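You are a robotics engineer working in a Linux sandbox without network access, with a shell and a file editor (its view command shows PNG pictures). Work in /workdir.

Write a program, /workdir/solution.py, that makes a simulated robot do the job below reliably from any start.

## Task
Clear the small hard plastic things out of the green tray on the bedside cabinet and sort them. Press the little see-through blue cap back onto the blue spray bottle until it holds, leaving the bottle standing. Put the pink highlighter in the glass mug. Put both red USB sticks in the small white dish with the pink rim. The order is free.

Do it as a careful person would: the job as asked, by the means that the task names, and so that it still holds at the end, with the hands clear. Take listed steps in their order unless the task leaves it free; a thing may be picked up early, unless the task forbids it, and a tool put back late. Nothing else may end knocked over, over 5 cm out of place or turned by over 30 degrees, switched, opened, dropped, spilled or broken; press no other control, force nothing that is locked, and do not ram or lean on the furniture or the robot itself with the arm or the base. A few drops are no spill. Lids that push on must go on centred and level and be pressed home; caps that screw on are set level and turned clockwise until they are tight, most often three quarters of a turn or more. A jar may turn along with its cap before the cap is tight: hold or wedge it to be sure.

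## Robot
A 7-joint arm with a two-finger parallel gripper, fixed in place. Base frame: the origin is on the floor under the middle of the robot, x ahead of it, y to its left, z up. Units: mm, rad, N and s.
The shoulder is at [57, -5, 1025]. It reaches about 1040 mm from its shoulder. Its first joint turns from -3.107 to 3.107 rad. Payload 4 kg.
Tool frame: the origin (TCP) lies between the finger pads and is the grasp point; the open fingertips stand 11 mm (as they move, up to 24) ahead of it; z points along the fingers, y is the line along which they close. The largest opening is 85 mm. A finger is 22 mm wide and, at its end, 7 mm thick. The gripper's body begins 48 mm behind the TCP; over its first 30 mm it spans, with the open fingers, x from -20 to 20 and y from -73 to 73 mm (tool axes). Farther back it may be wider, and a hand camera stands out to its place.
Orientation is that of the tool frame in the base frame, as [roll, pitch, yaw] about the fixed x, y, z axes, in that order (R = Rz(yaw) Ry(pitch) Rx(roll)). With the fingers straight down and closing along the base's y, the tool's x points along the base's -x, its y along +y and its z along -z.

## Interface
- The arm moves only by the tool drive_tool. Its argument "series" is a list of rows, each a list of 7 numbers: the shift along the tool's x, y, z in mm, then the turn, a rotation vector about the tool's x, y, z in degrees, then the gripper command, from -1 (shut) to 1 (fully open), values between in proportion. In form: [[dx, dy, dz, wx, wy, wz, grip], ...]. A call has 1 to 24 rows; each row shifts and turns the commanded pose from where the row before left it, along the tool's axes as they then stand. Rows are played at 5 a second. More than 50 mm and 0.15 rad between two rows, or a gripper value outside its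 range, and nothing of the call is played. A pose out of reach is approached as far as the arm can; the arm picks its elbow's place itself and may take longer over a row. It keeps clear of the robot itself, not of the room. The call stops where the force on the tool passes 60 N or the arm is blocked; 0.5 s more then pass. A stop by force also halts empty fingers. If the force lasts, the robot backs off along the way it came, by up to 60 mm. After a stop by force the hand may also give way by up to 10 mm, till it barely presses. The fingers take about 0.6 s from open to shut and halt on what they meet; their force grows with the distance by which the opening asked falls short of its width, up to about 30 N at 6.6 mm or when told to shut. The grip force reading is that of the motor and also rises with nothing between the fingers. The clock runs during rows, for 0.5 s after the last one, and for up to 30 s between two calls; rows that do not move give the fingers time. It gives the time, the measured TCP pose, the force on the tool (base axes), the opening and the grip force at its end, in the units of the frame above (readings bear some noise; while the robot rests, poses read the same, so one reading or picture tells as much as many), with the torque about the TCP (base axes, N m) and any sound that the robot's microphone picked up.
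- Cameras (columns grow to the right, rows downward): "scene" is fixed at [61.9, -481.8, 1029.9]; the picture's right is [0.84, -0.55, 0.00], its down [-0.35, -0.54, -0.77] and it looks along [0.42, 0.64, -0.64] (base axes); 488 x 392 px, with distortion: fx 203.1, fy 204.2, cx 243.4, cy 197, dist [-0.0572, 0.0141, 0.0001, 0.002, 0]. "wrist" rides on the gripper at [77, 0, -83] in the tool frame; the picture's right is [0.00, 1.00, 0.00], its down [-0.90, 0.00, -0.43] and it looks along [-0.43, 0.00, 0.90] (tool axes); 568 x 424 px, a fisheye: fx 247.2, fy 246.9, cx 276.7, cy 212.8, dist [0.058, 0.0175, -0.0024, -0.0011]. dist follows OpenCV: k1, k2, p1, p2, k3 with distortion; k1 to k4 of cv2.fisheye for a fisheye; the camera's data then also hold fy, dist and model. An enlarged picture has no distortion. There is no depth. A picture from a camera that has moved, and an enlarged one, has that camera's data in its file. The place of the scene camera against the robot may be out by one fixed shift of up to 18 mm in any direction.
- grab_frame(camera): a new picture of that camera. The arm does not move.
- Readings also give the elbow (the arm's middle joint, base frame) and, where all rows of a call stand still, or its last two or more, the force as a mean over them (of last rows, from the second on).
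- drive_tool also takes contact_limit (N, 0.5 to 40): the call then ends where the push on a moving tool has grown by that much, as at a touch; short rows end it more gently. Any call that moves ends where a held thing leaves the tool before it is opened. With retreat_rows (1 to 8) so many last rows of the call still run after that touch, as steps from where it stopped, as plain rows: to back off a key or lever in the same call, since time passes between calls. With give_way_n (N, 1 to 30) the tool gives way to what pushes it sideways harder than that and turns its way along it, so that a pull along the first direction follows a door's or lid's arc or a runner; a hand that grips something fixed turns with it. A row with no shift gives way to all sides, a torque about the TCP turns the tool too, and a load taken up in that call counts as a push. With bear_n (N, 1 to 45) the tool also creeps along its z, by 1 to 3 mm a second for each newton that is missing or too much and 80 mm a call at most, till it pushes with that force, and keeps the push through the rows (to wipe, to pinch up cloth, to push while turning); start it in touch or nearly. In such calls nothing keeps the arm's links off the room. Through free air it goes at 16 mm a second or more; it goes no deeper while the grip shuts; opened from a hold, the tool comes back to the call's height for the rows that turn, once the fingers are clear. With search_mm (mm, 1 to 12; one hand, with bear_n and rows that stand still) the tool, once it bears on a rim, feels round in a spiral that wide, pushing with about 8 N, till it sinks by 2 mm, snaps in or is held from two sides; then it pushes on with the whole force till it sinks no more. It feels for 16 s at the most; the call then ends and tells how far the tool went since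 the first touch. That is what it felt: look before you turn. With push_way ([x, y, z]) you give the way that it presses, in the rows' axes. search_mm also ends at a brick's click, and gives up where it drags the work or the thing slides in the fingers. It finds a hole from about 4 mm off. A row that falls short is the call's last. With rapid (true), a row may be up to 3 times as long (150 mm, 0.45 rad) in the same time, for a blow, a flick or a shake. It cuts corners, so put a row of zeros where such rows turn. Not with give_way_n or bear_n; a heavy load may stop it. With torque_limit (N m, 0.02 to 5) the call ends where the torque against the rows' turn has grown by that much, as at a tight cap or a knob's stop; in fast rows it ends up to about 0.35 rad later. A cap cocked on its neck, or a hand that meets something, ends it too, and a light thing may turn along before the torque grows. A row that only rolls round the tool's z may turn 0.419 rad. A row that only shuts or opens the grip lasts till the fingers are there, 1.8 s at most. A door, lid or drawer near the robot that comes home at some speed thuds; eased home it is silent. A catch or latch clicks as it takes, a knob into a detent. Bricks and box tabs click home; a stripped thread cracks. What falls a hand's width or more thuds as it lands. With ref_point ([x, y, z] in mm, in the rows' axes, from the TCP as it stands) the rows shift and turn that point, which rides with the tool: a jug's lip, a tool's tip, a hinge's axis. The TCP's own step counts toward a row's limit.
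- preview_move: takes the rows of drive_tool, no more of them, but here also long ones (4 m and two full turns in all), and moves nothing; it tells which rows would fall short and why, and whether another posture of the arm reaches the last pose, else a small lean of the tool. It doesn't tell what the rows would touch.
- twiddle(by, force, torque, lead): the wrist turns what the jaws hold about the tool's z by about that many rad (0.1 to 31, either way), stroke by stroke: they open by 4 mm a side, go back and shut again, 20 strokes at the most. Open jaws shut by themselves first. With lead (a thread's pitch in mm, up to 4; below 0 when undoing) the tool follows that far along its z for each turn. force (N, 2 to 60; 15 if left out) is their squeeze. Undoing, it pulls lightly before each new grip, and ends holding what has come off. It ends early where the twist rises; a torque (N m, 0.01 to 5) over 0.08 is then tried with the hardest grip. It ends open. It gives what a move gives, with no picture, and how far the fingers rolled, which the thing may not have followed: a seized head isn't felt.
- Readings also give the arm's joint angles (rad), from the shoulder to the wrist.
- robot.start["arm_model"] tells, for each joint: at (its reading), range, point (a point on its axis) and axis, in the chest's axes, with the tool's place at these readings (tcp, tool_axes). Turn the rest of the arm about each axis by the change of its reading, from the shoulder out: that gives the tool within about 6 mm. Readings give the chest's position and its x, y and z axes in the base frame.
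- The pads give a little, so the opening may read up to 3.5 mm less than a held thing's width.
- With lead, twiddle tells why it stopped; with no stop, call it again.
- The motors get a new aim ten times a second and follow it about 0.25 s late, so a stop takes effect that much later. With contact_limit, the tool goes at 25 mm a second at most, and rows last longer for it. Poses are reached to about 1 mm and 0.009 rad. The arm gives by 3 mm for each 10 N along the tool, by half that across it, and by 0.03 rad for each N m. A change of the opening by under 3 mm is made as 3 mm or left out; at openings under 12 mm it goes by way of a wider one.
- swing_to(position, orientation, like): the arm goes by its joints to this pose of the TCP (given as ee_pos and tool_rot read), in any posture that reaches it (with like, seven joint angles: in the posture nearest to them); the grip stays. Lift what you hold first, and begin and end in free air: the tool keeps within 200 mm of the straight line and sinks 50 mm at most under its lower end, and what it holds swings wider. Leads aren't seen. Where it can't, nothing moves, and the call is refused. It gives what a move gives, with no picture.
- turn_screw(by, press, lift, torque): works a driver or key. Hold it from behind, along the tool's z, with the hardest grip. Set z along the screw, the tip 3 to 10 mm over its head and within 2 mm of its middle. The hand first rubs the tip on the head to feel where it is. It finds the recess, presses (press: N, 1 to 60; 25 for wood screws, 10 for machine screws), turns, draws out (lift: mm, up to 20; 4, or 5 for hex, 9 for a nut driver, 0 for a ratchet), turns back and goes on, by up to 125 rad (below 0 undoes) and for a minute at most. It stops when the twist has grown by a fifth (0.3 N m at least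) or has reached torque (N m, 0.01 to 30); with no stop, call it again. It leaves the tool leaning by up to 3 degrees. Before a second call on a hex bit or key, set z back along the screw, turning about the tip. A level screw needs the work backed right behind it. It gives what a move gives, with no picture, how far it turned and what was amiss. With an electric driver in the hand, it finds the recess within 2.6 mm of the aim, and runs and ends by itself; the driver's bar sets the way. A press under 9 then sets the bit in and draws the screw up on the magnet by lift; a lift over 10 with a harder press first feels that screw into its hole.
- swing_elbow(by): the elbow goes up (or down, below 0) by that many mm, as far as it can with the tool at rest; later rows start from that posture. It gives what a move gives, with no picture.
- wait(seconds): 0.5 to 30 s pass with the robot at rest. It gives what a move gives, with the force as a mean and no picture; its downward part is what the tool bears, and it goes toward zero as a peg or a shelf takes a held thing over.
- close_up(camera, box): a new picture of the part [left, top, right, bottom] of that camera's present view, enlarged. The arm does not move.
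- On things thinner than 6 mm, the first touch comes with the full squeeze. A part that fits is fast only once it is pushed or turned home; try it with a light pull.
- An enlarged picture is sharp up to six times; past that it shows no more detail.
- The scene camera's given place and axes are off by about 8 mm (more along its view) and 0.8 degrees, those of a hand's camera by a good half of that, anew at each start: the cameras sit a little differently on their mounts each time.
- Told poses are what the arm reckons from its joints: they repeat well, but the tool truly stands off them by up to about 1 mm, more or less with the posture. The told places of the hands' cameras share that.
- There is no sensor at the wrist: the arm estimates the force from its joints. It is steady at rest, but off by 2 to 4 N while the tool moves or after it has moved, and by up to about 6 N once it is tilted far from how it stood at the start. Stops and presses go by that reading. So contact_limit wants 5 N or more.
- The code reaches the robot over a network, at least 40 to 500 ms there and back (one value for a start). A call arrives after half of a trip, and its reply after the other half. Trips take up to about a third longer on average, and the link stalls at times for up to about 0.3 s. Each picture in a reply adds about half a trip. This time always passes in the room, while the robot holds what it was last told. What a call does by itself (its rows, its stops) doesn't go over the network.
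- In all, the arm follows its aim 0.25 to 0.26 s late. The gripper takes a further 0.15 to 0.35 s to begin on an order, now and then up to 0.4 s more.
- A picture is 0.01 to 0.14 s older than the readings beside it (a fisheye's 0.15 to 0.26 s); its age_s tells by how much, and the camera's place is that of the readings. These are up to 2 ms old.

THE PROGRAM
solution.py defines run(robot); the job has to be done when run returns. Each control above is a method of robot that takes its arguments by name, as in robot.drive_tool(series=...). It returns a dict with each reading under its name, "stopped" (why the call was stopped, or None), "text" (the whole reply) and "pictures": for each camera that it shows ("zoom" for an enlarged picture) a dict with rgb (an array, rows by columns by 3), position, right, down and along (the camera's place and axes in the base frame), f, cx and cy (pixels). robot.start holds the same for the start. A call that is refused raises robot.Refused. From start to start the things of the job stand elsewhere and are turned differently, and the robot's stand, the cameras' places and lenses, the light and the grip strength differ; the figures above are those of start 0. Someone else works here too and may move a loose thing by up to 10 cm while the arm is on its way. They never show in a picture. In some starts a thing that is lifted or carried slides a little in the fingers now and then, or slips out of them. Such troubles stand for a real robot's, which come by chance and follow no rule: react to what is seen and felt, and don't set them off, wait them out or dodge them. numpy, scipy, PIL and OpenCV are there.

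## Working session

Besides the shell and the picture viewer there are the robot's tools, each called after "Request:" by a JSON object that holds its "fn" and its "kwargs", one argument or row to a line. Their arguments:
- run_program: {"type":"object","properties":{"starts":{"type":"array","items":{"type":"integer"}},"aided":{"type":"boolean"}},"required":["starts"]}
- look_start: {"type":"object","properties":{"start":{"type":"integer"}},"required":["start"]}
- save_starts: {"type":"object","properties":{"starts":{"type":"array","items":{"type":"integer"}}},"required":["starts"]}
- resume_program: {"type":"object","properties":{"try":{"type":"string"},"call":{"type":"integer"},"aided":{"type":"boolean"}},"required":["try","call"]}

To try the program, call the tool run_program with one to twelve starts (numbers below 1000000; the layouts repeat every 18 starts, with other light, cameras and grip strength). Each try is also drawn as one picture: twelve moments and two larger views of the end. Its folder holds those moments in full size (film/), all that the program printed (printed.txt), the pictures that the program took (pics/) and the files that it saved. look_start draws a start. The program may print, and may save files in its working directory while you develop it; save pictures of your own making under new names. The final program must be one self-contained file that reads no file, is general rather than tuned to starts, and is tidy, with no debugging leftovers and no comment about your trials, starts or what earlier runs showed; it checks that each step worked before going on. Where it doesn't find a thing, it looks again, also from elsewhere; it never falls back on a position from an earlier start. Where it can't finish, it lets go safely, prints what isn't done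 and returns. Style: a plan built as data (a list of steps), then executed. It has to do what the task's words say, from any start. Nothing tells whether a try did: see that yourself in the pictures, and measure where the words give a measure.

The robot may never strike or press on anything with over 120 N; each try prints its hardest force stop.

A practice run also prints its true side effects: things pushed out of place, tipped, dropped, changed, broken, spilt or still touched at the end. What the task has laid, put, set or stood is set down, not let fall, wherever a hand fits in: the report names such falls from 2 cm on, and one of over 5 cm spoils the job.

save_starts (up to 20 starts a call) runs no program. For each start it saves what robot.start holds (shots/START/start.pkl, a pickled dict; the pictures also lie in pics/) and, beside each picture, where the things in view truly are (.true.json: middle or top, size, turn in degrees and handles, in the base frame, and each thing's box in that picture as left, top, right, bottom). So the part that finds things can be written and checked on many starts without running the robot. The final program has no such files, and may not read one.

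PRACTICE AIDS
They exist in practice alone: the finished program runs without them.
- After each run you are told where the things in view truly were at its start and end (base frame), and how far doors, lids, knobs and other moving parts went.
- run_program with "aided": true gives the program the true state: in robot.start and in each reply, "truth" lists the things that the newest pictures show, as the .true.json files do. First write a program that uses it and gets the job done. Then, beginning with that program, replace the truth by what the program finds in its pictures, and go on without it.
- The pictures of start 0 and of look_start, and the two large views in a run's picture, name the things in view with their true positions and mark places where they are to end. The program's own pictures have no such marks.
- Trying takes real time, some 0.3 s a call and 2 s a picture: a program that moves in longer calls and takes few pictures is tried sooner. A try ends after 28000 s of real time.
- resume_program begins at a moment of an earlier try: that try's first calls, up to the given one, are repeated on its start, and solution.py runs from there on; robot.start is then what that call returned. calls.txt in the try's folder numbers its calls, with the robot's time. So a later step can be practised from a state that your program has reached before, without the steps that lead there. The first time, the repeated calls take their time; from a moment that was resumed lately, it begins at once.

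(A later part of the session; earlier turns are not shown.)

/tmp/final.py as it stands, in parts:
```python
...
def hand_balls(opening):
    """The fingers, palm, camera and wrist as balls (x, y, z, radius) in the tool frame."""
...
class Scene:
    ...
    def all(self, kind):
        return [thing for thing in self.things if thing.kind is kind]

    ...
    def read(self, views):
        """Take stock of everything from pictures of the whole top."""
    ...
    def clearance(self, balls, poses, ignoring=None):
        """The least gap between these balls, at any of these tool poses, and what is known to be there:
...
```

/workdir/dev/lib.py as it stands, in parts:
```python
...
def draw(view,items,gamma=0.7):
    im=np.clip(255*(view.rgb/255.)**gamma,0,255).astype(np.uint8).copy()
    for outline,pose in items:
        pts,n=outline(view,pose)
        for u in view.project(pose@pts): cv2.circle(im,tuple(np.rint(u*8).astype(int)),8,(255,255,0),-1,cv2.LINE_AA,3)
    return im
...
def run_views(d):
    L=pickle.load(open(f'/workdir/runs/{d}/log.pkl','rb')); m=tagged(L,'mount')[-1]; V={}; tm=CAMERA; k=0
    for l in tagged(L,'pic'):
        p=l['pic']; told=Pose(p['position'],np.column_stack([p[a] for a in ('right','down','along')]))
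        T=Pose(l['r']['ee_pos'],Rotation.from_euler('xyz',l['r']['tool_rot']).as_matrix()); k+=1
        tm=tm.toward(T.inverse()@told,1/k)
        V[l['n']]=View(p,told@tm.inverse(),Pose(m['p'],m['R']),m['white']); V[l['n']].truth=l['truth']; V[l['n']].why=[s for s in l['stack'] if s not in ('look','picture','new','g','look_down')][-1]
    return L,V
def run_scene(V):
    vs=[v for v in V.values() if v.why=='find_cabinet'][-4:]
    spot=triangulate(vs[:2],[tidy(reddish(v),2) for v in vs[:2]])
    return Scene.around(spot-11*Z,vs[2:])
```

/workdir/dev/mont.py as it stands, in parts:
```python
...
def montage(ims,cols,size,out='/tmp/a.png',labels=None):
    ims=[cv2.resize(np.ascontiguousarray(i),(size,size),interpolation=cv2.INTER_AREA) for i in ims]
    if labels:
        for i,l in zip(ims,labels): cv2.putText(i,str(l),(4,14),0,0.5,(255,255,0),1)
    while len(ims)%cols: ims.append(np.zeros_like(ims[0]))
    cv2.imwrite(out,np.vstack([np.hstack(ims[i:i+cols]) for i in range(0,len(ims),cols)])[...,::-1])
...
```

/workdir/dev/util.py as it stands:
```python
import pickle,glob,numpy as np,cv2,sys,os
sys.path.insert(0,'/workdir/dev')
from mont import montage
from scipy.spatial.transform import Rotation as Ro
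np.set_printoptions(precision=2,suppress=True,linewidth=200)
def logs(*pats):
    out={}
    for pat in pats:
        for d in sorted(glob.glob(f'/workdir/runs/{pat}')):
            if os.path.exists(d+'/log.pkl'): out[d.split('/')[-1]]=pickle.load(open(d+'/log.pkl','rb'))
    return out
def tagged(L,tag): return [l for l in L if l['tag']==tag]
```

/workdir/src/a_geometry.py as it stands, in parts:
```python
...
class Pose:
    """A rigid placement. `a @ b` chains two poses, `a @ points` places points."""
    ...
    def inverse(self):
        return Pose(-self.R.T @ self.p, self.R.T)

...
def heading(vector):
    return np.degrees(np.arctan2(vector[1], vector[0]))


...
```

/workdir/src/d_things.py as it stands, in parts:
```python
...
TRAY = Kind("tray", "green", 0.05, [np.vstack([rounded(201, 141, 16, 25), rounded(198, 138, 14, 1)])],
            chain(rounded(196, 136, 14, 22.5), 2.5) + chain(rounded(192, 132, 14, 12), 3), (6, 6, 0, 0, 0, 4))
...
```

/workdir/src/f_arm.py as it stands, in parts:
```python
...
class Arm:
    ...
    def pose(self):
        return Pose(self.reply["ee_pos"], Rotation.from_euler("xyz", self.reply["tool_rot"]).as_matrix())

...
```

Request:
{"fn": "run_program", "kwargs": {
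  "starts": [13,14,15,16,19,24],
  "aided": true
}}

```text
start 13: the program ran to its end; ended at 355 s after 159 calls; force stops 0; side effects: none; picture: runs/020_start13/film.png
truly, at the start (base frame, mm): blue spray bottle middle [674.0, 316.0, 555.0], turned 55.0 degrees; highlighter middle [661.0, -24.0, 484.0], turned -45.0 degrees; glass mug middle [727.0, 247.0, 516.0], turned 45.0 degrees; usb stick middle [658.0, -63.0, 480.0], turned -45.0 degrees; trinket dish middle [501.0, 135.0, 484.0], turned 141.0 degrees; usb stick middle [684.0, -8.0, 480.0], turned -45.0 degrees; blue spray button middle [674.0, 316.0, 650.0], slid to -0.0 (shut 0.0, open 5.0); lotion pump middle [638.0, 356.0, 613.0], slid to -0.0 (shut 0.0, open 6.0); bedside wide usb plug middle [612.0, 268.0, 486.0], turned -155.0 degrees; lotion pump bottle middle [638.0, 356.0, 537.0], turned -115.0 degrees; bedside charger middle [593.0, 310.0, 485.0], turned -155.0 degrees; bedside charging cable middle [682.0, 126.0, 474.0]
truly, at the end (base frame, mm): blue spray bottle middle [673.0, 315.0, 555.0], turned 55.0 degrees; highlighter middle [723.0, 245.0, 536.0], turned -129.0 degrees; glass mug middle [727.0, 247.0, 516.0], turned 45.0 degrees; usb stick middle [492.0, 125.0, 486.0], turned -48.0 degrees; trinket dish middle [501.0, 135.0, 484.0], turned 141.0 degrees; usb stick middle [511.0, 143.0, 484.0], turned -45.0 degrees; spray cap middle [673.0, 315.0, 649.0], turned -15.0 degrees; blue spray button middle [673.0, 315.0, 650.0], slid to -0.0 (shut 0.0, open 5.0); lotion pump middle [638.0, 356.0, 613.0], slid to -0.0 (shut 0.0, open 6.0); lotion pump bottle middle [638.0, 356.0, 537.0], turned -115.0 degrees; bedside charger middle [593.0, 310.0,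 485.0], turned -155.0 degrees; bedside wide usb plug middle [612.0, 268.0, 486.0], turned -155.0 degrees; hair tie crimp middle [808.0, 137.0, 532.0], turned -44.0 degrees; bedside charging cable middle [682.0, 126.0, 474.0]; hair tie middle [822.0, 124.0, 532.0]; wipes lid middle [843.0, 105.0, 528.0], turned to -0.0 degrees (shut 0.0, open 150.0)
truly, parts that move: blue spray button slides from 0 (shut) to 5 (open) mm: -0 at the start, -0 to -0 on the way, -0 at the end; lotion pump slides from 0 (shut) to 6 (open) mm: -0 at the start, -0 to -0 on the way, -0 at the end; clipper lever turns from 0 (shut) to 40 (open) degrees: -0 at the start, -0 to -0 on the way, -0 at the end; wipes lid turns from 0 (shut) to 150 (open) degrees: -0 at the start, -0 to -0 on the way, -0 at the end; upper inner bedside drawer slides from 0 (shut) to 226 (open) mm: 0 at the start, 0 to 0 on the way, 0 at the end
All done.

start 14: the program ran to its end; ended at 605 s after 282 calls; force stops 0; side effects: none; picture: runs/020_start14/film.png
truly, at the start (base frame, mm): blue spray bottle middle [674.0, 316.0, 555.0], turned 55.0 degrees; highlighter middle [661.0, -24.0, 484.0], turned -45.0 degrees; glass mug middle [727.0, 247.0, 516.0], turned 45.0 degrees; usb stick middle [658.0, -63.0, 480.0], turned -45.0 degrees; trinket dish middle [490.0, 156.0, 484.0], turned -37.0 degrees; usb stick middle [684.0, -8.0, 480.0], turned -45.0 degrees; bedside socket switch middle [479.0, 528.0, 1046.0], turned to 5.0 degrees (shut -5.0, open 5.0); lotion pump middle [638.0, 356.0, 613.0], slid to -0.0 (shut 0.0, open 6.0); blue spray button middle [674.0, 316.0, 650.0], slid to -0.0 (shut 0.0, open 5.0); lotion pump bottle middle [638.0, 356.0, 537.0], turned -115.0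 degrees; bedside charger middle [593.0, 310.0, 485.0], turned -155.0 degrees; bedside wide usb plug middle [612.0, 268.0, 486.0], turned -155.0 degrees
truly, at the end (base frame, mm): blue spray bottle middle [675.0, 316.0, 555.0], turned 56.0 degrees; highlighter middle [724.0, 244.0, 536.0], turned -136.0 degrees; glass mug middle [727.0, 247.0, 516.0], turned 45.0 degrees; usb stick middle [475.0, 142.0, 488.0], turned -46.0 degrees; trinket dish middle [488.0, 157.0, 484.0], turned -35.0 degrees; usb stick middle [496.0, 164.0, 484.0], turned -40.0 degrees; spray cap middle [675.0, 316.0, 649.0], turned -30.0 degrees; blue spray button middle [675.0, 316.0, 650.0], slid to -0.0 (shut 0.0, open 5.0); hair tie middle [822.0, 124.0, 532.0]; wipes lid middle [843.0, 105.0, 528.0], turned to -0.0 degrees (shut 0.0, open 150.0); clipper lever middle [772.0, 87.0, 480.0], turned to -0.0 degrees (shut 0.0, open 40.0); bedside charging cable middle [682.0, 126.0, 474.0]; nail clipper middle [772.0, 87.0, 476.0], turned -42.0 degrees; bedside phone plug middle [751.0, 9.0, 475.0], turned 45.0 degrees; wet wipes pack middle [844.0, 106.0, 499.0], turned -43.0 degrees; small tray middle [681.0, -43.0, 484.0], turned -45.0 degrees
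truly, parts that move: bedside socket switch turns from -5 (shut) to 5 (open) degrees: 5 at the start, 5 to 5 on the way, 5 at the end; lotion pump slides from 0 (shut) to 6 (open) mm: -0 at the start, -0 to -0 on the way, -0 at the end; blue spray button slides from 0 (shut) to 5 (open) mm: -0 at the start, -0 to -0 on the way, -0 at the end; clipper lever turns from 0 (shut) to 40 (open) degrees: -0 at the start, -0 to -0 on the way, -0 at the end; wipes lid turns from 0 (shut) to 150 (open) degrees: -0 at the start, -0 to -0 on the way, -0 at the end; upper inner bedside drawer slides from 0 (shut) to 226 (open) mm: 0 at the start, 0 to 0 on the way, 0 at the end
Setback: the USB stick is no longer where it was.
Setback: the fingers met something above the USB stick.
The USB stick lay too tight to be grasped and was slid aside.
Setback: the fingers met something above the USB stick.
Setback: the fingers met something above the USB stick.
The USB stick lay too tight to be grasped and was slid aside.
All done.

start 15: the program ran to its end; ended at 267 s after 158 calls; force stops 0; side effects: none; picture: runs/020_start15/film.png
truly, at the start (base frame, mm): blue spray bottle middle [639.0, 280.0, 555.0], turned 55.0 degrees; highlighter middle [626.0, -60.0, 484.0], turned -45.0 degrees; glass mug middle [692.0, 211.0, 516.0], turned 45.0 degrees; usb stick middle [622.0, -99.0, 480.0], turned -45.0 degrees; trinket dish middle [490.0, 87.0, 484.0], turned -55.0 degrees; usb stick middle [649.0, -44.0, 480.0], turned -45.0 degrees; spray cap middle [682.0, -116.0, 489.0], turned -45.0 degrees; small tray middle [643.0, -78.0, 484.0], turned -45.0 degrees
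truly, at the end (base frame, mm): blue spray bottle middle [640.0, 280.0, 555.0], turned 55.0 degrees; highlighter middle [689.0, 208.0, 536.0], turned -137.0 degrees; glass mug middle [692.0, 211.0, 516.0], turned 45.0 degrees; usb stick middle [499.0, 95.0, 484.0], turned -47.0 degrees; trinket dish middle [490.0, 87.0, 484.0], turned -55.0 degrees; usb stick middle [481.0, 76.0, 486.0], turned -47.0 degrees; spray cap middle [640.0, 280.0, 649.0], turned -30.0 degrees; blue spray button middle [640.0, 280.0, 650.0], slid to -0.0 (shut 0.0, open 5.0); lotion pump middle [602.0, 321.0, 613.0], slid to -0.0 (shut 0.0, open 6.0); lotion pump bottle middle [603.0, 321.0, 537.0], turned -115.0 degrees; bedside charger middle [558.0, 274.0, 485.0], turned -155.0 degrees; bedside wide usb plug middle [577.0, 233.0, 486.0], turned -155.0 degrees; hair tie crimp middle [772.0, 102.0, 532.0], turned -44.0 degrees; bedside charging cable middle [647.0, 90.0, 474.0]; hair tie middle [786.0, 89.0, 532.0]; wipes lid middle [808.0, 70.0, 528.0], turned to -0.0 degrees (shut 0.0, open 150.0)
truly, parts that move: blue spray button slides from 0 (shut) to 5 (open) mm: -0 at the start, -0 to -0 on the way, -0 at the end; lotion pump slides from 0 (shut) to 6 (open) mm: -0 at the start, -0 to -0 on the way, -0 at the end; clipper lever turns from 0 (shut) to 40 (open) degrees: -0 at the start, -0 to -0 on the way, -0 at the end; wipes lid turns from 0 (shut) to 150 (open) degrees: -0 at the start, -0 to -0 on the way, -0 at the end; upper inner bedside drawer slides from 0 (shut) to 226 (open) mm: 0 at the start, 0 to 0 on the way, 0 at the end
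All done.

start 16: the program ran to its end; ended at 254 s after 148 calls; force stops 0; side effects: none; picture: runs/020_start16/film.png
truly, at the start (base frame, mm): blue spray bottle middle [639.0, 280.0, 555.0], turned 55.0 degrees; highlighter middle [626.0, -60.0, 484.0], turned -45.0 degrees; glass mug middle [692.0, 211.0, 516.0], turned 45.0 degrees; usb stick middle [622.0, -99.0, 480.0], turned -45.0 degrees; trinket dish middle [483.0, 60.0, 484.0], turned -171.0 degrees; usb stick middle [649.0, -44.0, 480.0], turned -45.0 degrees; blue spray button middle [639.0, 280.0, 650.0], slid to -0.0 (shut 0.0, open 5.0); lotion pump middle [602.0, 321.0, 613.0], slid to -0.0 (shut 0.0, open 6.0); lotion pump bottle middle [603.0, 321.0, 537.0], turned -115.0 degrees; bedside socket switch middle [444.0, 493.0, 1046.0], turned to 5.0 degrees (shut -5.0, open 5.0); bedside charger middle [558.0, 274.0, 485.0], turned -155.0 degrees; bedside wide usb plug middle [577.0, 233.0, 486.0], turned -155.0 degrees; bedside charging cable middle [647.0, 90.0, 474.0]
truly, at the end (base frame, mm): blue spray bottle middle [639.0, 280.0, 555.0], turned 56.0 degrees; highlighter middle [689.0, 208.0, 536.0], turned -136.0 degrees; glass mug middle [692.0, 211.0, 516.0], turned 45.0 degrees; usb stick middle [489.0, 69.0, 484.0], turned -41.0 degrees; trinket dish middle [481.0, 61.0, 484.0], turned -170.0 degrees; usb stick middle [472.0, 47.0, 487.0], turned -44.0 degrees; spray cap middle [639.0, 280.0, 649.0], turned -45.0 degrees; blue spray button middle [639.0, 280.0, 650.0], slid to -0.0 (shut 0.0, open 5.0); lotion pump middle [602.0, 321.0, 613.0], slid to -0.0 (shut 0.0, open 6.0); lotion pump bottle middle [603.0, 321.0, 537.0], turned -115.0 degrees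; bedside charger middle [558.0, 274.0, 485.0], turned -155.0 degrees; bedside wide usb plug middle [577.0, 233.0, 486.0], turned -155.0 degrees; hair tie crimp middle [772.0, 102.0, 532.0], turned -44.0 degrees; bedside charging cable middle [647.0, 90.0, 474.0]; hair tie middle [786.0, 89.0, 532.0]; wipes lid middle [808.0, 70.0, 528.0], turned to -0.0 degrees (shut 0.0, open 150.0)
truly, parts that move: blue spray button slides from 0 (shut) to 5 (open) mm: -0 at the start, -0 to -0 on the way, -0 at the end; lotion pump slides from 0 (shut) to 6 (open) mm: -0 at the start, -0 to -0 on the way, -0 at the end; bedside socket switch turns from -5 (shut) to 5 (open) degrees: 5 at the start, 5 to 5 on the way, 5 at the end; clipper lever turns from 0 (shut) to 40 (open) degrees: -0 at the start, -0 to -0 on the way, -0 at the end; wipes lid turns from 0 (shut) to 150 (open) degrees: -0 at the start, -0 to -0 on the way, -0 at the end; upper inner bedside drawer slides from 0 (shut) to 226 (open) mm: 0 at the start, 0 to 0 on the way, 0 at the end
All done.

start 19: the program ran to its end; ended at 223 s after 150 calls; force stops 0; side effects: none; picture: runs/020_start19/film.png
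truly, at the start (base frame, mm): blue spray bottle middle [710.0, 210.0, 555.0], turned 55.0 degrees; highlighter middle [697.0, -131.0, 484.0], turned -45.0 degrees; glass mug middle [763.0, 141.0, 516.0], turned 45.0 degrees; usb stick middle [693.0, -169.0, 480.0], turned -45.0 degrees; trinket dish middle [529.0, -10.0, 484.0], turned -138.0 degrees; usb stick middle [720.0, -114.0, 480.0], turned -45.0 degrees
truly, at the end (base frame, mm): blue spray bottle middle [712.0, 211.0, 555.0], turned 55.0 degrees; highlighter middle [759.0, 138.0, 536.0], turned -136.0 degrees; glass mug middle [763.0, 141.0, 516.0], turned 45.0 degrees; usb stick middle [520.0, -18.0, 484.0], turned -42.0 degrees; trinket dish middle [528.0, -8.0, 484.0], turned -137.0 degrees; usb stick middle [537.0, 0.0, 484.0], turned -46.0 degrees; spray cap middle [712.0, 211.0, 649.0], turned -30.0 degrees; blue spray button middle [712.0, 211.0, 650.0], slid to -0.0 (shut 0.0, open 5.0); lotion pump middle [673.0, 250.0, 613.0], slid to -0.0 (shut 0.0, open 6.0); lotion pump bottle middle [674.0, 250.0, 537.0], turned -115.0 degrees; bedside charger middle [629.0, 203.0, 485.0], turned -155.0 degrees; bedside wide usb plug middle [648.0, 162.0, 486.0], turned -155.0 degrees; hair tie crimp middle [843.0, 31.0, 532.0], turned -44.0 degrees; bedside charging cable middle [717.0, 19.0, 474.0]; hair tie middle [857.0, 18.0, 532.0]; wipes lid middle [878.0, -1.0, 528.0], turned to -0.0 degrees (shut 0.0, open 150.0)
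truly, parts that move: blue spray button slides from 0 (shut) to 5 (open) mm: -0 at the start, -0 to -0 on the way, -0 at the end; lotion pump slides from 0 (shut) to 6 (open) mm: -0 at the start, -0 to -0 on the way, -0 at the end; bedside socket switch turns from -5 (shut) to 5 (open) degrees: 5 at the start, 5 to 5 on the way, 5 at the end; clipper lever turns from 0 (shut) to 40 (open) degrees: -0 at the start, -0 to -0 on the way, -0 at the end; wipes lid turns from 0 (shut) to 150 (open) degrees: -0 at the start, -0 to -0 on the way, -0 at the end; upper inner bedside drawer slides from 0 (shut) to 226 (open) mm: 0 at the start, 0 to 0 on the way, 0 at the end; lower inner bedside drawer slides from 0 (shut) to 226 (open) mm: 0 at the start, 0 to 0 on the way, 0 at the end
All done.

start 24: the program ran to its end; ended at 254 s after 145 calls; force stops 0; side effects: none; picture: runs/020_start24/film.png
truly, at the start (base frame, mm): blue spray bottle middle [724.0, 206.0, 555.0], turned -131.0 degrees; highlighter middle [697.0, -131.0, 484.0], turned -45.0 degrees; glass mug middle [762.0, 141.0, 516.0], turned -135.0 degrees; usb stick middle [693.0, -170.0, 480.0], turned -45.0 degrees; trinket dish middle [500.0, 56.0, 484.0], turned -143.0 degrees; usb stick middle [720.0, -115.0, 480.0], turned -45.0 degrees
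truly, at the end (base frame, mm): blue spray bottle middle [725.0, 206.0, 555.0], turned -132.0 degrees; highlighter middle [790.0, 157.0, 536.0], turned -155.0 degrees; glass mug middle [762.0, 141.0, 516.0], turned -135.0 degrees; usb stick middle [490.0, 49.0, 484.0], turned -46.0 degrees; trinket dish middle [498.0, 57.0, 484.0], turned -145.0 degrees; usb stick middle [509.0, 69.0, 487.0], turned -42.0 degrees; spray cap middle [725.0, 206.0, 649.0], turned -30.0 degrees; blue spray button middle [725.0, 206.0, 650.0], slid to -0.0 (shut 0.0, open 5.0); lotion pump middle [673.0, 250.0, 613.0], slid to -0.0 (shut 0.0, open 6.0); lotion pump bottle middle [674.0, 250.0, 537.0], turned -115.0 degrees; bedside charger middle [629.0, 203.0, 485.0], turned -155.0 degrees; bedside wide usb plug middle [648.0, 162.0, 486.0], turned -155.0 degrees; hair tie crimp middle [843.0, 31.0, 532.0], turned -44.0 degrees; hair tie middle [857.0, 18.0, 532.0]; bedside charging cable middle [717.0, 19.0, 474.0]; wipes lid middle [878.0, -1.0, 528.0], turned to -0.0 degrees (shut 0.0, open 150.0)
truly, parts that move: blue spray button slides from 0 (shut) to 5 (open) mm: -0 at the start, -0 to -0 on the way, -0 at the end; lotion pump slides from 0 (shut) to 6 (open) mm: -0 at the start, -0 to -0 on the way, -0 at the end; bedside socket switch turns from -5 (shut) to 5 (open) degrees: 5 at the start, 5 to 5 on the way, 5 at the end; clipper lever turns from 0 (shut) to 40 (open) degrees: -0 at the start, -0 to -0 on the way, -0 at the end; wipes lid turns from 0 (shut) to 150 (open) degrees: -0 at the start, -0 to -0 on the way, -0 at the end; upper inner bedside drawer slides from 0 (shut) to 226 (open) mm: 0 at the start, 0 to 0 on the way, 0 at the end
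All done.
```

```bash
cd /workdir; grep -h "confirm" runs/020_*/notes.txt | sed 's/^\[[0-9]*\] //' | sort | cut -c1-150; for r in 13 14 15 16 19 24; do echo == $r; grep -A12 "choose spray" runs/020_start$r/notes.txt | awk '/read top/{exit} {print}' | grep -v confirm | cut -c1-420; done
```

```text
confirm USB stick False 0.00 [0. 0. 0.] off: ['0.03', '0.00', '0.00', '0.04', '0.04', '0.00']
confirm USB stick True 0.73 [0.3 0.3 0.4] off: ['0.00', '0.00', '0.06', '0.00', '0.00', '0.03']
confirm USB stick True 0.92 [ 0.1 -0.2 -0.1] off: ['0.00', '0.03', '0.08', '0.08', '0.11', '0.03']
confirm USB stick True 0.96 [ 0.1 -0.1  0.3] off: ['0.00', '0.03', '0.06', '0.18', '0.00', '0.02']
confirm USB stick True 0.97 [-0.2  0.4 -0.3] off: ['0.00', '0.21', '0.06', '0.00', '0.14', '0.00']
confirm USB stick True 0.97 [-0.2 -0.1  0.2] off: ['0.04', '0.01', '0.04', '0.00', '0.13', '0.00']
confirm USB stick True 0.97 [-0.3 -0.  -0. ] off: ['0.04', '0.01', '0.06', '0.14', '0.10', '0.00']
confirm USB stick True 0.99 [ 0.  -0.1  0. ] off: ['0.01', '0.11', '0.03', '0.00', '0.20', '0.04']
confirm USB stick True 0.99 [ 0.1 -0.1  0.4] off: ['0.01', '0.11', '0.04', '0.00', '0.17', '0.03']
confirm USB stick True 0.99 [ 0.4 -0.8  0.1] off: ['0.00', '0.10', '0.03', '0.00', '0.18', '0.04']
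confirm USB stick True 0.99 [-0.  -0.3  0.1] off: ['0.01', '0.08', '0.07', '0.00', '0.20', '0.03']
confirm USB stick True 0.99 [-0.1 -0.1 -0.3] off: ['0.00', '0.20', '0.06', '0.03', '0.11', '0.05']
confirm USB stick True 0.99 [-0.1 -0.5 -0.3] off: ['0.01', '0.11', '0.05', '0.00', '0.21', '0.04']
confirm USB stick True 0.99 [-0.2  0.  -0.1] off: ['0.18', '0.00', '0.04', '0.00', '0.01', '0.08']
confirm USB stick True 0.99 [-0.3  0.3 -0.1] off: ['0.00', '0.18', '0.06', '0.03', '0.13', '0.00']
confirm USB stick True 0.99 [-0.4  0.2 -0.1] off: ['0.00', '0.10', '0.07', '0.00', '0.15', '0.03']
confirm USB stick True 0.99 [-0.4  0.2 -0.2] off: ['0.00', '0.20', '0.06', '0.01', '0.15', '0.02']
confirm USB stick True 0.99 [0.2 0.  0.1] off: ['0.00', '0.10', '0.03', '0.00', '0.17', '0.01']
confirm cap True 0.83 [-0.   0.2 -0.1] off: ['0.07', '0.04', '0.03', '0.02', '0.01', '0.02']
confirm cap True 0.83 [-0.2 -0.1  0.6] off: ['0.07', '0.04', '0.01', '0.01', '0.01', '0.03']
confirm cap True 0.86 [ 0.2  0.2 -0.5] off: ['0.22', '0.09', '0.04', '0.03', '0.06', '0.12']
confirm cap True 0.86 [-0.2 -0.2  0.5] off: ['0.06', '0.02', '0.07', '0.02', '0.01', '0.07']
confirm cap True 0.90 [ 0.2  0.  -0.2] off: ['0.21', '0.21', '0.10', '0.04', '0.10', '0.14']
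confirm cap True 0.92 [-0.5  0.1 -0.1] off: ['0.02', '0.10', '0.02', '0.01', '0.02', '0.06']
confirm dish True 0.56 [0.4 1.5 1. ] off: ['0.11', '0.18', '0.07', '0.15', '0.18', '0.20']
confirm dish True 0.61 [-2.4 -0.4  0.8] off: ['0.23', '0.25', '0.15', '0.14', '0.16', '0.27']
confirm dish True 0.70 [-0.   0.1  0.9] off: ['0.13', '0.10', '0.13', '0.08', '0.18', '0.15']
confirm dish True 0.79 [-0.1 -0.7  1.2] off: ['0.23', '0.16', '0.15', '0.11', '0.18', '0.20']
confirm dish True 0.80 [-2.   0.3 -0. ] off: ['0.10', '0.11', '0.10', '0.08', '0.15', '0.10']
confirm dish True 0.80 [0.2 0.8 0.8] off: ['0.10', '0.16', '0.18', '0.23', '0.18', '0.05']
confirm dish True 0.82 [-0.3  0.5  0.7] off: ['0.14', '0.15', '0.07', '0.08', '0.17', '0.18']
confirm dish True 0.82 [-2.  -0.   0.3] off: ['0.15', '0.13', '0.11', '0.15', '0.10', '0.13']
confirm dish True 0.83 [ 0.1 -0.3  0.2] off: ['0.17', '0.18', '0.18', '0.11', '0.20', '0.31']
confirm dish True 0.83 [-1.5 -0.   0.2] off: ['0.20', '0.11', '0.14', '0.06', '0.16', '0.21']
confirm dish True 0.85 [-0.3 -0.6 -0. ] off: ['0.21', '0.13', '0.09', '0.08', '0.11', '0.18']
confirm dish True 0.85 [0.6 1.  0.8] off: ['0.08', '0.08', '0.08', '0.11', '0.11', '0.07']
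confirm highlighter True 0.97 [-0.3  0.2 -0. ] off: ['0.06', '0.31', '0.09', '0.13', '0.28', '0.01']
confirm highlighter True 0.97 [-0.3 -0.   0.1] off: ['0.08', '0.32', '0.20', '0.13', '0.31', '0.01']
confirm highlighter True 0.97 [-0.3 -0.3  0.1] off: ['0.08', '0.34', '0.12', '0.12', '0.31', '0.01']
confirm highlighter True 0.97 [0.  0.1 0.1] off: ['0.07', '0.32', '0.15', '0.10', '0.31', '0.08']
confirm highlighter True 0.97 [0.7 0.2 0.3] off: ['0.10', '0.32', '0.19', '0.13', '0.31', '0.10']
confirm highlighter True 0.99 [-0.4  0.2  0.1] off: ['0.08', '0.32', '0.15', '0.10', '0.32', '0.01']
confirm mug True 0.51 [-0.3 -0.   0.2] off: ['0.11', '0.24', '0.31', '0.23', '0.18', '0.17']
confirm mug True 0.56 [-0.2 -0.4 -0.3] off: ['0.21', '0.28', '0.30', '0.14', '0.21', '0.23']
confirm mug True 0.56 [-1.1  0.1 -0. ] off: ['0.08', '0.27', '0.18', '0.10', '0.13', '0.13']
confirm mug True 0.59 [ 0.  -0.1 -0.5] off: ['0.08', '0.27', '0.17', '0.11', '0.08', '0.11']
confirm mug True 0.59 [-0.2 -0.2 -0.6] off: ['0.10', '0.21', '0.20', '0.13', '0.14', '0.10']
confirm mug True 0.61 [-0.2 -0.2 -0.5] off: ['0.17', '0.41', '0.20', '0.15', '0.14', '0.20']
confirm spray bottle True 0.88 [-0.4 -0.3  0.4] off: ['0.02', '0.16', '0.00', '0.02', '0.19', '0.00']
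confirm spray bottle True 0.89 [ 0.1 -0.2  0.3] off: ['0.02', '0.16', '0.00', '0.03', '0.02', '0.00']
confirm spray bottle True 0.89 [-0.   0.1  0.4] off: ['0.04', '0.14', '0.00', '0.03', '0.07', '0.00']
confirm spray bottle True 0.89 [-0.3 -0.6  0.6] off: ['0.04', '0.18', '0.00', '0.02', '0.19', '0.00']
confirm spray bottle True 0.90 [ 0.1 -0.   0.4] off: ['0.04', '0.19', '0.00', '0.02', '0.21', '0.00']
confirm spray bottle True 0.91 [-0.3  0.1  0.4] off: ['0.02', '0.16', '0.00', '0.00', '0.00', '0.00']
== 13
[122] choose spray bottle [670.  311.5 669. ] yaw 226 tilt -15 open 40 gap 36.8
[126] inspect spray bottle (array([674.5, 315.8, 472.2]), array([ 0.5, -0.2,  0.7]), 'yaw -0.0', [-0.0, -0.0, 1.0], ['0.86', '0.92'])
[127] hold cap [ 3.6  0.  32.2] slant 14.6 [-0.2 -0.6 -0. ] 23.2
[127] choose spray bottle [671.2 312.4 667.7] yaw 226 tilt -15 open 40 gap 35.3
[136] press [673.  313.3 671.5] False [([687.6, 293.0, 713.1], 0.4), ([671.1, 312.9, 701.2], -2.0), ([670.9, 312.6, 675.0], 1.2), ([671.0, 312.7, 672.8], 0.0), ([671.9, 313.1, 671.8], 1.3), ([671.8, 312.8, 671.6], 5.9), ([672.1, 312.9, 671.6], 10.7), ([673.0, 313.3, 671.5], 15.3), ([671.9, 312.9, 671.6], 4.0)]
[143]     drive_tool {} None ['heard: snap'] [671.  312.2 667.9] [-3.3 -1.8  3.4] 23.2
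[147] press [671.8 312.9 668.1] True [([671.0, 311.8, 673.8], -1.2), ([670.8, 312.6, 672.6], -0.9), ([671.3, 312.9, 671.6], 2.6), ([671.9, 313.2, 671.5], 6.0), ([671.0, 312.2, 667.9], 3.4), ([671.2, 312.3, 667.9], 8.0), ([671.5, 312.5, 668.0], 10.8), ([671.8, 312.9, 668.1], 15.1), ([671.5, 312.5, 668.4], -2.6)]
== 14
[188] choose spray bottle [669.1 310.4 667.3] yaw 225 tilt -15 open 40 gap 31.2
[192] inspect spray bottle (array([674.3, 315.5, 472.3]), array([ 0.3, -0.5,  0.8]), 'yaw 0.0', [-0.0, -0.0, 1.0], ['0.90', '0.92'])
[193] hold cap [ 1.2 -0.1 33.4] slant 15.2 [ 0.   0.1 -0. ] 23.1
[193] choose spray bottle [668.9 310.2 668.3] yaw 225 tilt -15 open 40 gap 31.3
[206]     drive_tool {} None ['heard: snap'] [669.  310.6 667.8] [ 0.1 -0.6 11.8] 23.1
[208] press [669.1 310.4 667.8] True [([668.6, 310.8, 672.9], 0.8), ([668.8, 309.7, 673.0], 1.3), ([669.0, 310.0, 671.5], 4.0), ([669.2, 310.2, 671.4], 7.0), ([669.2, 310.4, 671.2], 10.4), ([669.0, 310.3, 668.7], 10.1), ([669.0, 310.6, 667.8], 11.8), ([669.1, 310.4, 667.8], 15.3), ([669.8, 310.6, 669.2], -1.0)]
== 15
[128] choose spray bottle [633.3 273.9 668.5] yaw 225 tilt -15 open 40 gap 32.1
[132] inspect spray bottle (array([638.2, 279.4, 472.2]), array([-0.8, -0.6,  0.7]), 'yaw 0.0', [0.0, -0.0, 1.0], ['0.92', '0.92'])
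[133] hold cap [ 1.8 -0.2 34. ] slant 15.3 [ 0.6  0.2 -0.9] 23.0
[133] choose spray bottle [633.  274.5 668.9] yaw 225 tilt -15 open 40 gap 31.8
[144]     drive_tool {} None ['heard: snap'] [632.6 274.8 668.4] [-0.3  0.7 10.2] 23.0
[146] press [633.  274.9 668.3] True [([632.6, 274.8, 674.4], 1.9), ([633.1, 274.0, 673.2], 1.9), ([633.2, 275.3, 674.6], -0.8), ([633.3, 275.2, 671.8], 3.5), ([632.9, 275.1, 671.6], 7.2), ([633.4, 275.3, 671.4], 11.1), ([632.6, 274.8, 668.4], 10.2), ([633.0, 274.9, 668.3], 14.0), ([633.3, 274.8, 671.0], -0.8)]
== 16
[121] choose spray bottle [634.1 275.2 667.1] yaw 225 tilt -15 open 40 gap 29.8
[125] inspect spray bottle (array([638.3, 279.5, 472.3]), array([-0.7, -0.5,  0.8]), 'yaw -0.0', [0.0, -0.0, 1.0], ['0.92', '0.94'])
[126] hold cap [ 2.9  0.  31.3] slant 15.1 [-0.1 -0.7  0. ] 23.6
[126] choose spray bottle [634.5 275.6 666.7] yaw 225 tilt -15 open 40 gap 29.1
[133]     drive_tool {} None ['heard: snap'] [634.2 275.8 666.3] [-0.2 -1.7  6.1] 23.6
[136] press [634.7 275.9 666.2] True [([634.3, 276.0, 699.9], 0.3), ([635.0, 275.8, 674.0], 0.0), ([634.6, 275.7, 671.6], -0.1), ([634.5, 275.8, 669.7], 2.4), ([634.8, 275.9, 669.5], 6.5), ([634.2, 275.8, 666.3], 6.1), ([634.5, 275.7, 666.3], 10.1), ([634.7, 275.9, 666.2], 14.6), ([634.8, 275.9, 667.7], -0.9)]
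== 19
[117] choose spray bottle [704.4 204.4 667.2] yaw 225 tilt -16 open 40 gap 31.5
[121] inspect spray bottle (array([709.3, 209.1, 472.3]), array([-0.7, -0.9,  0.8]), 'yaw -0.0', [0.0, -0.0, 1.0], ['0.92', '0.89'])
[122] hold cap [ 2.2  0.1 32.6] slant 15.5 [ 0.3  0.4 -0.2] 23.1
[122] choose spray bottle [704.7 204.4 667.7] yaw 225 tilt -16 open 40 gap 31.3
[135]     drive_tool {} None ['heard: snap'] [704.8 204.3 667.3] [-1.2  1.4  7. ] 23.1
[138] press [705.2 204.4 667.2] True [([705.0, 204.4, 672.3], 0.9), ([704.5, 203.8, 673.6], -0.9), ([704.8, 204.6, 672.3], -0.1), ([705.1, 203.9, 670.9], 2.3), ([705.4, 204.2, 670.7], 6.0), ([704.8, 204.3, 667.3], 7.0), ([705.2, 204.6, 667.3], 11.4), ([705.2, 204.4, 667.2], 14.2), ([704.9, 204.3, 668.2], -2.0)]
== 24
[118] choose spray bottle [718.7 199.5 665.3] yaw 225 tilt -15 open 40 gap 25.4
[122] inspect spray bottle (array([723.9, 205.3, 472. ]), array([-0.1, -0.7,  0.5]), 'yaw 0.0', [-0.0, -0.0, 1.0], ['0.93', '0.91'])
[123] hold cap [ 1.4  0.1 30.8] slant 15.4 [ 0.1 -0.9 -0.1] 22.8
[123] choose spray bottle [719.1 200.5 665.5] yaw 225 tilt -15 open 40 gap 24.4
[132]     drive_tool {} None ['heard: snap'] [719.9 200.7 665.6] [-2.1  0.1 10.8] 22.8
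[133] press [719.9 200.7 665.6] True [([719.2, 200.7, 699.2], 0.2), ([718.9, 200.3, 672.7], -1.5), ([719.2, 200.4, 670.4], -2.3), ([720.0, 200.9, 669.3], 0.8), ([719.8, 201.0, 669.1], 4.4), ([719.6, 200.7, 666.6], 5.3), ([719.8, 200.7, 666.4], 7.9), ([719.9, 200.7, 665.6], 10.8), ([719.0, 200.5, 665.5], -3.9)]
```

```bash
cd /workdir; sed -n '/choose USB/,/choose cap/p' runs/020_start14/notes.txt | cut -c1-230
```

```text
[50] choose USB stick [654.2 -62.3 502.9] yaw 135 tilt 12 open 31 gap 5.0
[57] inspect USB stick (array([653. , -58.1, 480.7]), array([-0.1,  0. ,  1.1]), 'yaw -44.6', [0.06, 0.0, 1.0], ['0.77', '0.99'])
[57] choose USB stick [658.7 -63.7 503.9] yaw 135 tilt 12 open 31 gap 7.1
[60] confirm USB stick False 0.00 [0. 0. 0.] off: ['0.03', '0.00', '0.00', '0.04', '0.04', '0.00']
[60] SETBACK pick the USB stick is no longer where it was
[69] read top 471.5 True 0 spra[-0.2 -1.3  0. ] dish[ 0.  -1.5 -0.5] mug[ 0.6 -0.6 -0.5] trayNone USB [-1.5 -3.4 -0.2] USB [ 0.9 -2.2 -0.2] capNone
[69] choose USB stick [681.4  -6.7 502.9] yaw 135 tilt 12 open 31 gap 8.4
[76] inspect USB stick (array([679.9,  -3.2, 480.3]), array([ 0.9, -0.1,  0.5]), 'yaw -44.8', [0.03, 0.02, 1.0], ['0.85', '0.99'])
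[76] choose USB stick [685.6  -8.8 503.5] yaw 135 tilt 12 open 31 gap 7.0
[79] confirm USB stick True 0.99 [-0.  -0.3  0.1] off: ['0.01', '0.08', '0.07', '0.00', '0.20', '0.03']
[83] hold USB stick [ 2.9 -0.2 24.7] slant -105.4 [-0.1 -1.   0.2] 18.0
[83] choose dish [502.5 163.6 506.9] yaw 135 tilt 15 open 25 gap 40.5
[87] inspect dish (array([490.2, 155.7, 470.3]), array([ 0.2, -0.3, -1.7]), 'yaw -0.0', [-0.0, 0.0, 1.0], ['0.69', '0.89'])
[88] hold USB stick [ 2.5 -0.1 24.7] slant -103.0 [ 0.3 -1.  -0.9] 18.0
[88] choose dish [501.6 165.7 506.5] yaw 135 tilt 13 open 25 gap 40.4
[90]     drive_tool {'contact_limit': 5} stopped in row 7: the force on the tool chang [] [501.7 165.3 510.9] [ 1.  -2.   3.8] 18.0
[91] confirm dish True 0.56 [0.4 1.5 1. ] off: ['0.11', '0.18', '0.07', '0.15', '0.18', '0.20']
[100] read top 471.5 True 1 spra[ 0.4 -0.2  0. ] dish[ 0.3 -2.3 -0.5] mug[ 0.8 -0.6 -0.5] tray[ 0.2 -1.3  0. ] USB [-1.5 -3.4 -0.2] USB [-0.9 -1.1 -2.2] cap[ 0.2 -2.2 -0.5]
[100] choose USB stick [602.6 -36.5 508.4] yaw 226 tilt 0 open 0 gap 3.6
[105] inspect USB stick (array([604.3, -33.6, 481.6]), array([ 0.2, -0.6,  1.8]), 'yaw -45.6', [0.04, -0.3, 0.95], ['0.99', '0.99'])
[105] choose USB stick [605.2 -29.8 507.1] yaw -46 tilt 12 open 25 gap -0.9
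[110] inspect USB stick (array([604.8, -33.7, 481.9]), array([ 0.8, -0.6,  2. ]), 'yaw -44.4', [0.01, -0.31, 0.95], ['0.99', '0.99'])
[110] choose USB stick [605.6 -29.9 507.3] yaw -44 tilt 12 open 25 gap -0.6
[112] confirm USB stick True 0.92 [ 0.1 -0.2 -0.1] off: ['0.00', '0.03', '0.08', '0.08', '0.11', '0.03']
[113]     drive_tool {'contact_limit': 8} stopped in row 7: the force on the tool chang [] [605.8 -30.1 513.1] [ 1.  -0.2  1.9] 25.2
[113] SETBACK pick the fingers met something above the USB stick
[120] read top 471.5 True 1 spra[ 0.1 -0.8  0. ] dish[ 0.3 -2.2 -0.5] mug[ 0.7 -0.4 -0.5] trayNone USB [-1.5 -3.  -0.2] USB [-1.  -1.1 -2.2] capNone
[120] choose USB stick [603.5 -37.1 508.4] yaw 226 tilt 0 open 0 gap 3.7
[125] inspect USB stick (array([605.3, -34.2, 481.1]), array([ 0.3, -0.2,  1.3]), 'yaw -45.3', [0.04, -0.27, 0.96], ['0.99', '0.99'])
[125] choose USB stick [605.3 -34.2 511.9] yaw 225 tilt 0 open 0 gap 8.4
[127] confirm USB stick True 0.96 [ 0.1 -0.1  0.3] off: ['0.00', '0.03', '0.06', '0.18', '0.00', '0.02']
[136] read top 471.5 True 1 spra[ 0.4 -0.4  0. ] dish[ 0.2 -2.2 -0.5] mug[ 0.5 -0.3 -0.5] trayNone USB [-1.6 -2.9 -0.2] USB [-1.2 -0.9 -2.2] capNone
[136] choose USB stick [603.3 -37.1 508.4] yaw 226 tilt 0 open 0 gap 3.6
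[141] inspect USB stick (array([604.9, -34.3, 482.1]), array([-0.1, -0.2,  2.2]), 'yaw -44.8', [0.02, -0.31, 0.95], ['0.99', '0.99'])
[141] choose USB stick [605.8 -30.5 507.5] yaw -45 tilt 12 open 25 gap -0.5
[146] inspect USB stick (array([605.7, -34.3, 482. ]), array([ 0.7, -0.2,  2.3]), 'yaw -44.3', [0.05, -0.19, 0.98], ['0.99', '0.99'])
[146] choose USB stick [606.6 -30.5 507.5] yaw -44 tilt 12 open 25 gap -0.4
[148] confirm USB stick True 0.97 [-0.2 -0.1  0.2] off: ['0.04', '0.01', '0.04', '0.00', '0.13', '0.00']
[149]     drive_tool {'contact_limit': 8} stopped in row 8: the force on the tool chang [] [607.3 -30.  512.8] [-0.8  0.4  2.4] 24.8
[149] SETBACK pick the fingers met something above the USB stick
[156] read top 471.5 True 1 spra[-0.4 -1.3  0. ] dish[ 0.1 -2.1 -0.5] mug[ 0.4  0.  -0.5] trayNone USB [-1.1 -3.  -0.2] USB [-1.3 -0.9 -2.2] capNone
[156] choose USB stick [603.9 -37.1 508.4] yaw 226 tilt 0 open 0 gap 3.7
[161] inspect USB stick (array([605.6, -34.6, 481.8]), array([ 0.6, -0.5,  2. ]), 'yaw -45.2', [0.03, -0.26, 0.97], ['0.99', '0.99'])
[161] choose USB stick [606.5 -30.8 507.3] yaw -45 tilt 12 open 25 gap -0.7
[166] inspect USB stick (array([606.4, -34.7, 482.6]), array([ 1.4, -0.6,  3. ]), 'yaw -44.2', [0.06, -0.25, 0.97], ['0.99', '0.99'])
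[166] choose USB stick [607.2 -30.9 508.2] yaw -44 tilt 12 open 25 gap 0.2
[169] confirm USB stick True 0.97 [-0.3 -0.  -0. ] off: ['0.04', '0.01', '0.06', '0.14', '0.10', '0.00']
[170]     drive_tool {'contact_limit': 8} stopped in row 8: the force on the tool chang [] [607.2 -30.9 513. ] [-0.1  0.6  2.7] 24.8
[170] SETBACK pick the fingers met something above the USB stick
[177] read top 471.5 True 1 spra[ 0.3 -0.4  0. ] dish[ 0.3 -2.1 -0.5] mug[ 0.7  0.  -0.5] trayNone USB [-1.6 -3.5 -0.2] USB [-1.  -0.8 -2.2] capNone
[177] choose cap [714.5 -87.  507.3] yaw 210 tilt -15 open 44 gap 6.3
[220] choose USB stick [604.2 -37.6 508.4] yaw 46 tilt 0 open 0 gap 3.6
[227] inspect USB stick (array([607.1, -33.7, 482.2]), array([1. , 0.3, 2.1]), 'yaw -44.8', [-0.02, -0.04, 1.0], ['0.99', '0.99'])
[227] choose USB stick [608.  -29.9 507.5] yaw -45 tilt 12 open 25 gap 0.2
[232] inspect USB stick (array([606.4, -35. , 480.6]), array([ 0.4, -0.9,  0.5]), 'yaw -44.2', [-0.02, 0.04, 1.0], ['0.99', '0.99'])
[232] choose USB stick [606.4 -35.  509.9] yaw -44 tilt 0 open 0 gap 7.0
[237] inspect USB stick (array([605.8, -34.8, 480.3]), array([-0.2, -0.7,  0.6]), 'yaw -44.0', [0.03, 0.01, 1.0], ['0.93', '0.97'])
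[237] choose USB stick [605.8 -34.8 509.6] yaw -44 tilt 0 open 0 gap 6.6
[239] confirm USB stick True 0.73 [0.3 0.3 0.4] off: ['0.00', '0.00', '0.06', '0.00', '0.00', '0.03']
[249] read top 471.5 True 1 spra[-0.6  1.3  0. ] dish[ 0.1 -2.1 -0.5] mug[ 0.9  0.1 -0.5] trayNone USB [-1.2 -0.8 -2.2] USB [-0.  -2.6 -0.2]
[249] choose USB stick [631.4 -38.1 502.9] yaw 136 tilt 12 open 31 gap 5.4
[256] inspect USB stick (array([630.2, -34.4, 480.4]), array([ 0.2, -0.3,  0.5]), 'yaw -44.3', [0.02, 0.05, 1.0], ['0.82', '0.99'])
[256] choose USB stick [636.  -40.  503.5] yaw 136 tilt 12 open 31 gap 7.3
[261] confirm USB stick True 0.99 [ 0.  -0.1  0. ] off: ['0.01', '0.11', '0.03', '0.00', '0.20', '0.04']
[265] hold USB stick [ 1.2 -0.1 24.1] slant -104.8 [ 0.5 -0.4  0.3] 18.0
[265] choose dish [477.2 142.3 507.1] yaw 135 tilt 15 open 25 gap 3.2
[269] inspect dish (array([491.3, 157.4, 470.8]), array([ 1.3, -0.6, -1.2]), 'yaw 0.0', [-0.0, 0.0, 1.0], ['0.75', '0.85'])
[270] hold USB stick [ 0.8 -0.  23.9] slant -101.8 [ 0.4 -0.3  0.1] 18.0
[270] choose dish [473.6 141.3 506.4] yaw 136 tilt 12 open 25 gap 5.6
[272]     drive_tool {'contact_limit': 5} stopped in row 6: the force on the tool chang [] [474.1 141.3 515.3] [ 1.9 -1.6  1.8] 18.0
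[273] confirm dish True 0.61 [-2.4 -0.4  0.8] off: ['0.23', '0.25', '0.15', '0.14', '0.16', '0.27']
[282] read top 471.5 True 2 spra[-0.6  0.9  0. ] dish[ 0.1 -1.3 -0.5] mug[ 0.6 -0.5 -0.5] tray[ 0.5 -1.5  0. ] USB [-1.4 -1.  -4.2] USB [-0.2 -1.4 -0.2]
```

```bash
cd /workdir; python3 - <<'E'
import sys; sys.path.insert(0,'dev')
from lib import *
L,V=run_views('020_start14')
print([ (n,v.why) for n,v in V.items() if 95<n<130])
sc=run_scene(V); vs=[V[n] for n in V if V[n].why=='survey' and n<=100][-2:]
sc.read(vs); sc.read(vs)
for t in sc.things: print(t.kind.name,t.pose.p,heading(t.pose.R[:,0]))
tray=sc.all(TRAY)[0]
print([t for t in V[100].truth if 'tray' in t['name'] or 'usb s' in t['name']])
r=[l for l in L if l['tag']=='move' and l['n']==113][0]['r']
T=Pose(r['ee_pos'],Rotation.from_euler('xyz',r['tool_rot']).as_matrix())
b=hand_balls(25.2)
loc=tray.pose.inverse()@(T@b[:,:3])
for i in np.argsort([sc.clearance(b[i:i+1],[T]) for i in range(len(b))])[:8]: print(b[i],loc[i],sc.clearance(b[i:i+1],[T]))
montage([draw(V[n],[(TRAY.outlines[0],tray.pose)]) for n in (100,103,105,110,112,127)if n in V],3,520)
E
```

```text
[(98, 'survey'), (100, 'survey'), (103, 'inspect'), (105, 'inspect'), (108, 'inspect'), (110, 'inspect'), (112, 'confirm'), (118, 'survey'), (120, 'survey'), (123, 'inspect'), (125, 'inspect'), (127, 'confirm')]
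spray bottle [674.42 315.81 471.7 ] 0.0
dish [490.31 155.65 471.7 ] 0.0
mug [714.   232.58 471.7 ] 0.0
tray [679.2  -43.34 471.7 ] 135.0632161840601
USB stick [602.55 -36.47 480.  ] 135.5228171871932
USB stick [494.03 169.62 484.  ] 136.68492117990806
cap [718.08 -83.15 475.7 ] 149.21023282283636
[{'name': 'usb stick', 'centre': [609.0, -38.0, 480.0], 'size': [58.0, 18.0, 9.0], 'yaw': -45.0, 'tilt': 0, 'foot_top_z': [476.0, 485.0]}, {'name': 'usb stick', 'centre': [500.0, 166.0, 486.0], 'size': [58.0, 18.0, 9.0], 'yaw': -44.0, 'tilt': 7, 'foot_top_z': [479.0, 493.0]}, {'name': 'small tray', 'centre': [679.0, -42.0, 484.0], 'size': [200.0, 140.0, 25.0], 'yaw': -45.0, 'tilt': 0, 'foot_top_z': [472.0, 497.0]}]
[-7.5 16.  20.8  3.5] [64.2  61.37 21.92] 0.6531463645865383
[ 0.  16.  20.8  3.5] [56.86 61.1  23.46] 0.9678892684316809
[ 7.5 16.  20.8  3.5] [49.53 60.82 24.99] 1.5957465778669393
[-7.5 16.  14.   3.5] [65.61 60.46 28.51] 3.6405357307833643
[-3.5 22.1 10.   4.5] [62.48 65.83 34.05] 4.752683498180508
[ 0.  16.  14.   3.5] [58.27 60.19 30.05] 4.860116979474357
[ 7.5 16.  14.   3.5] [50.94 59.92 31.58] 6.1573481215584
[ 3.5 22.1 10.   4.5] [55.63 65.57 35.48] 6.207062885202044
```

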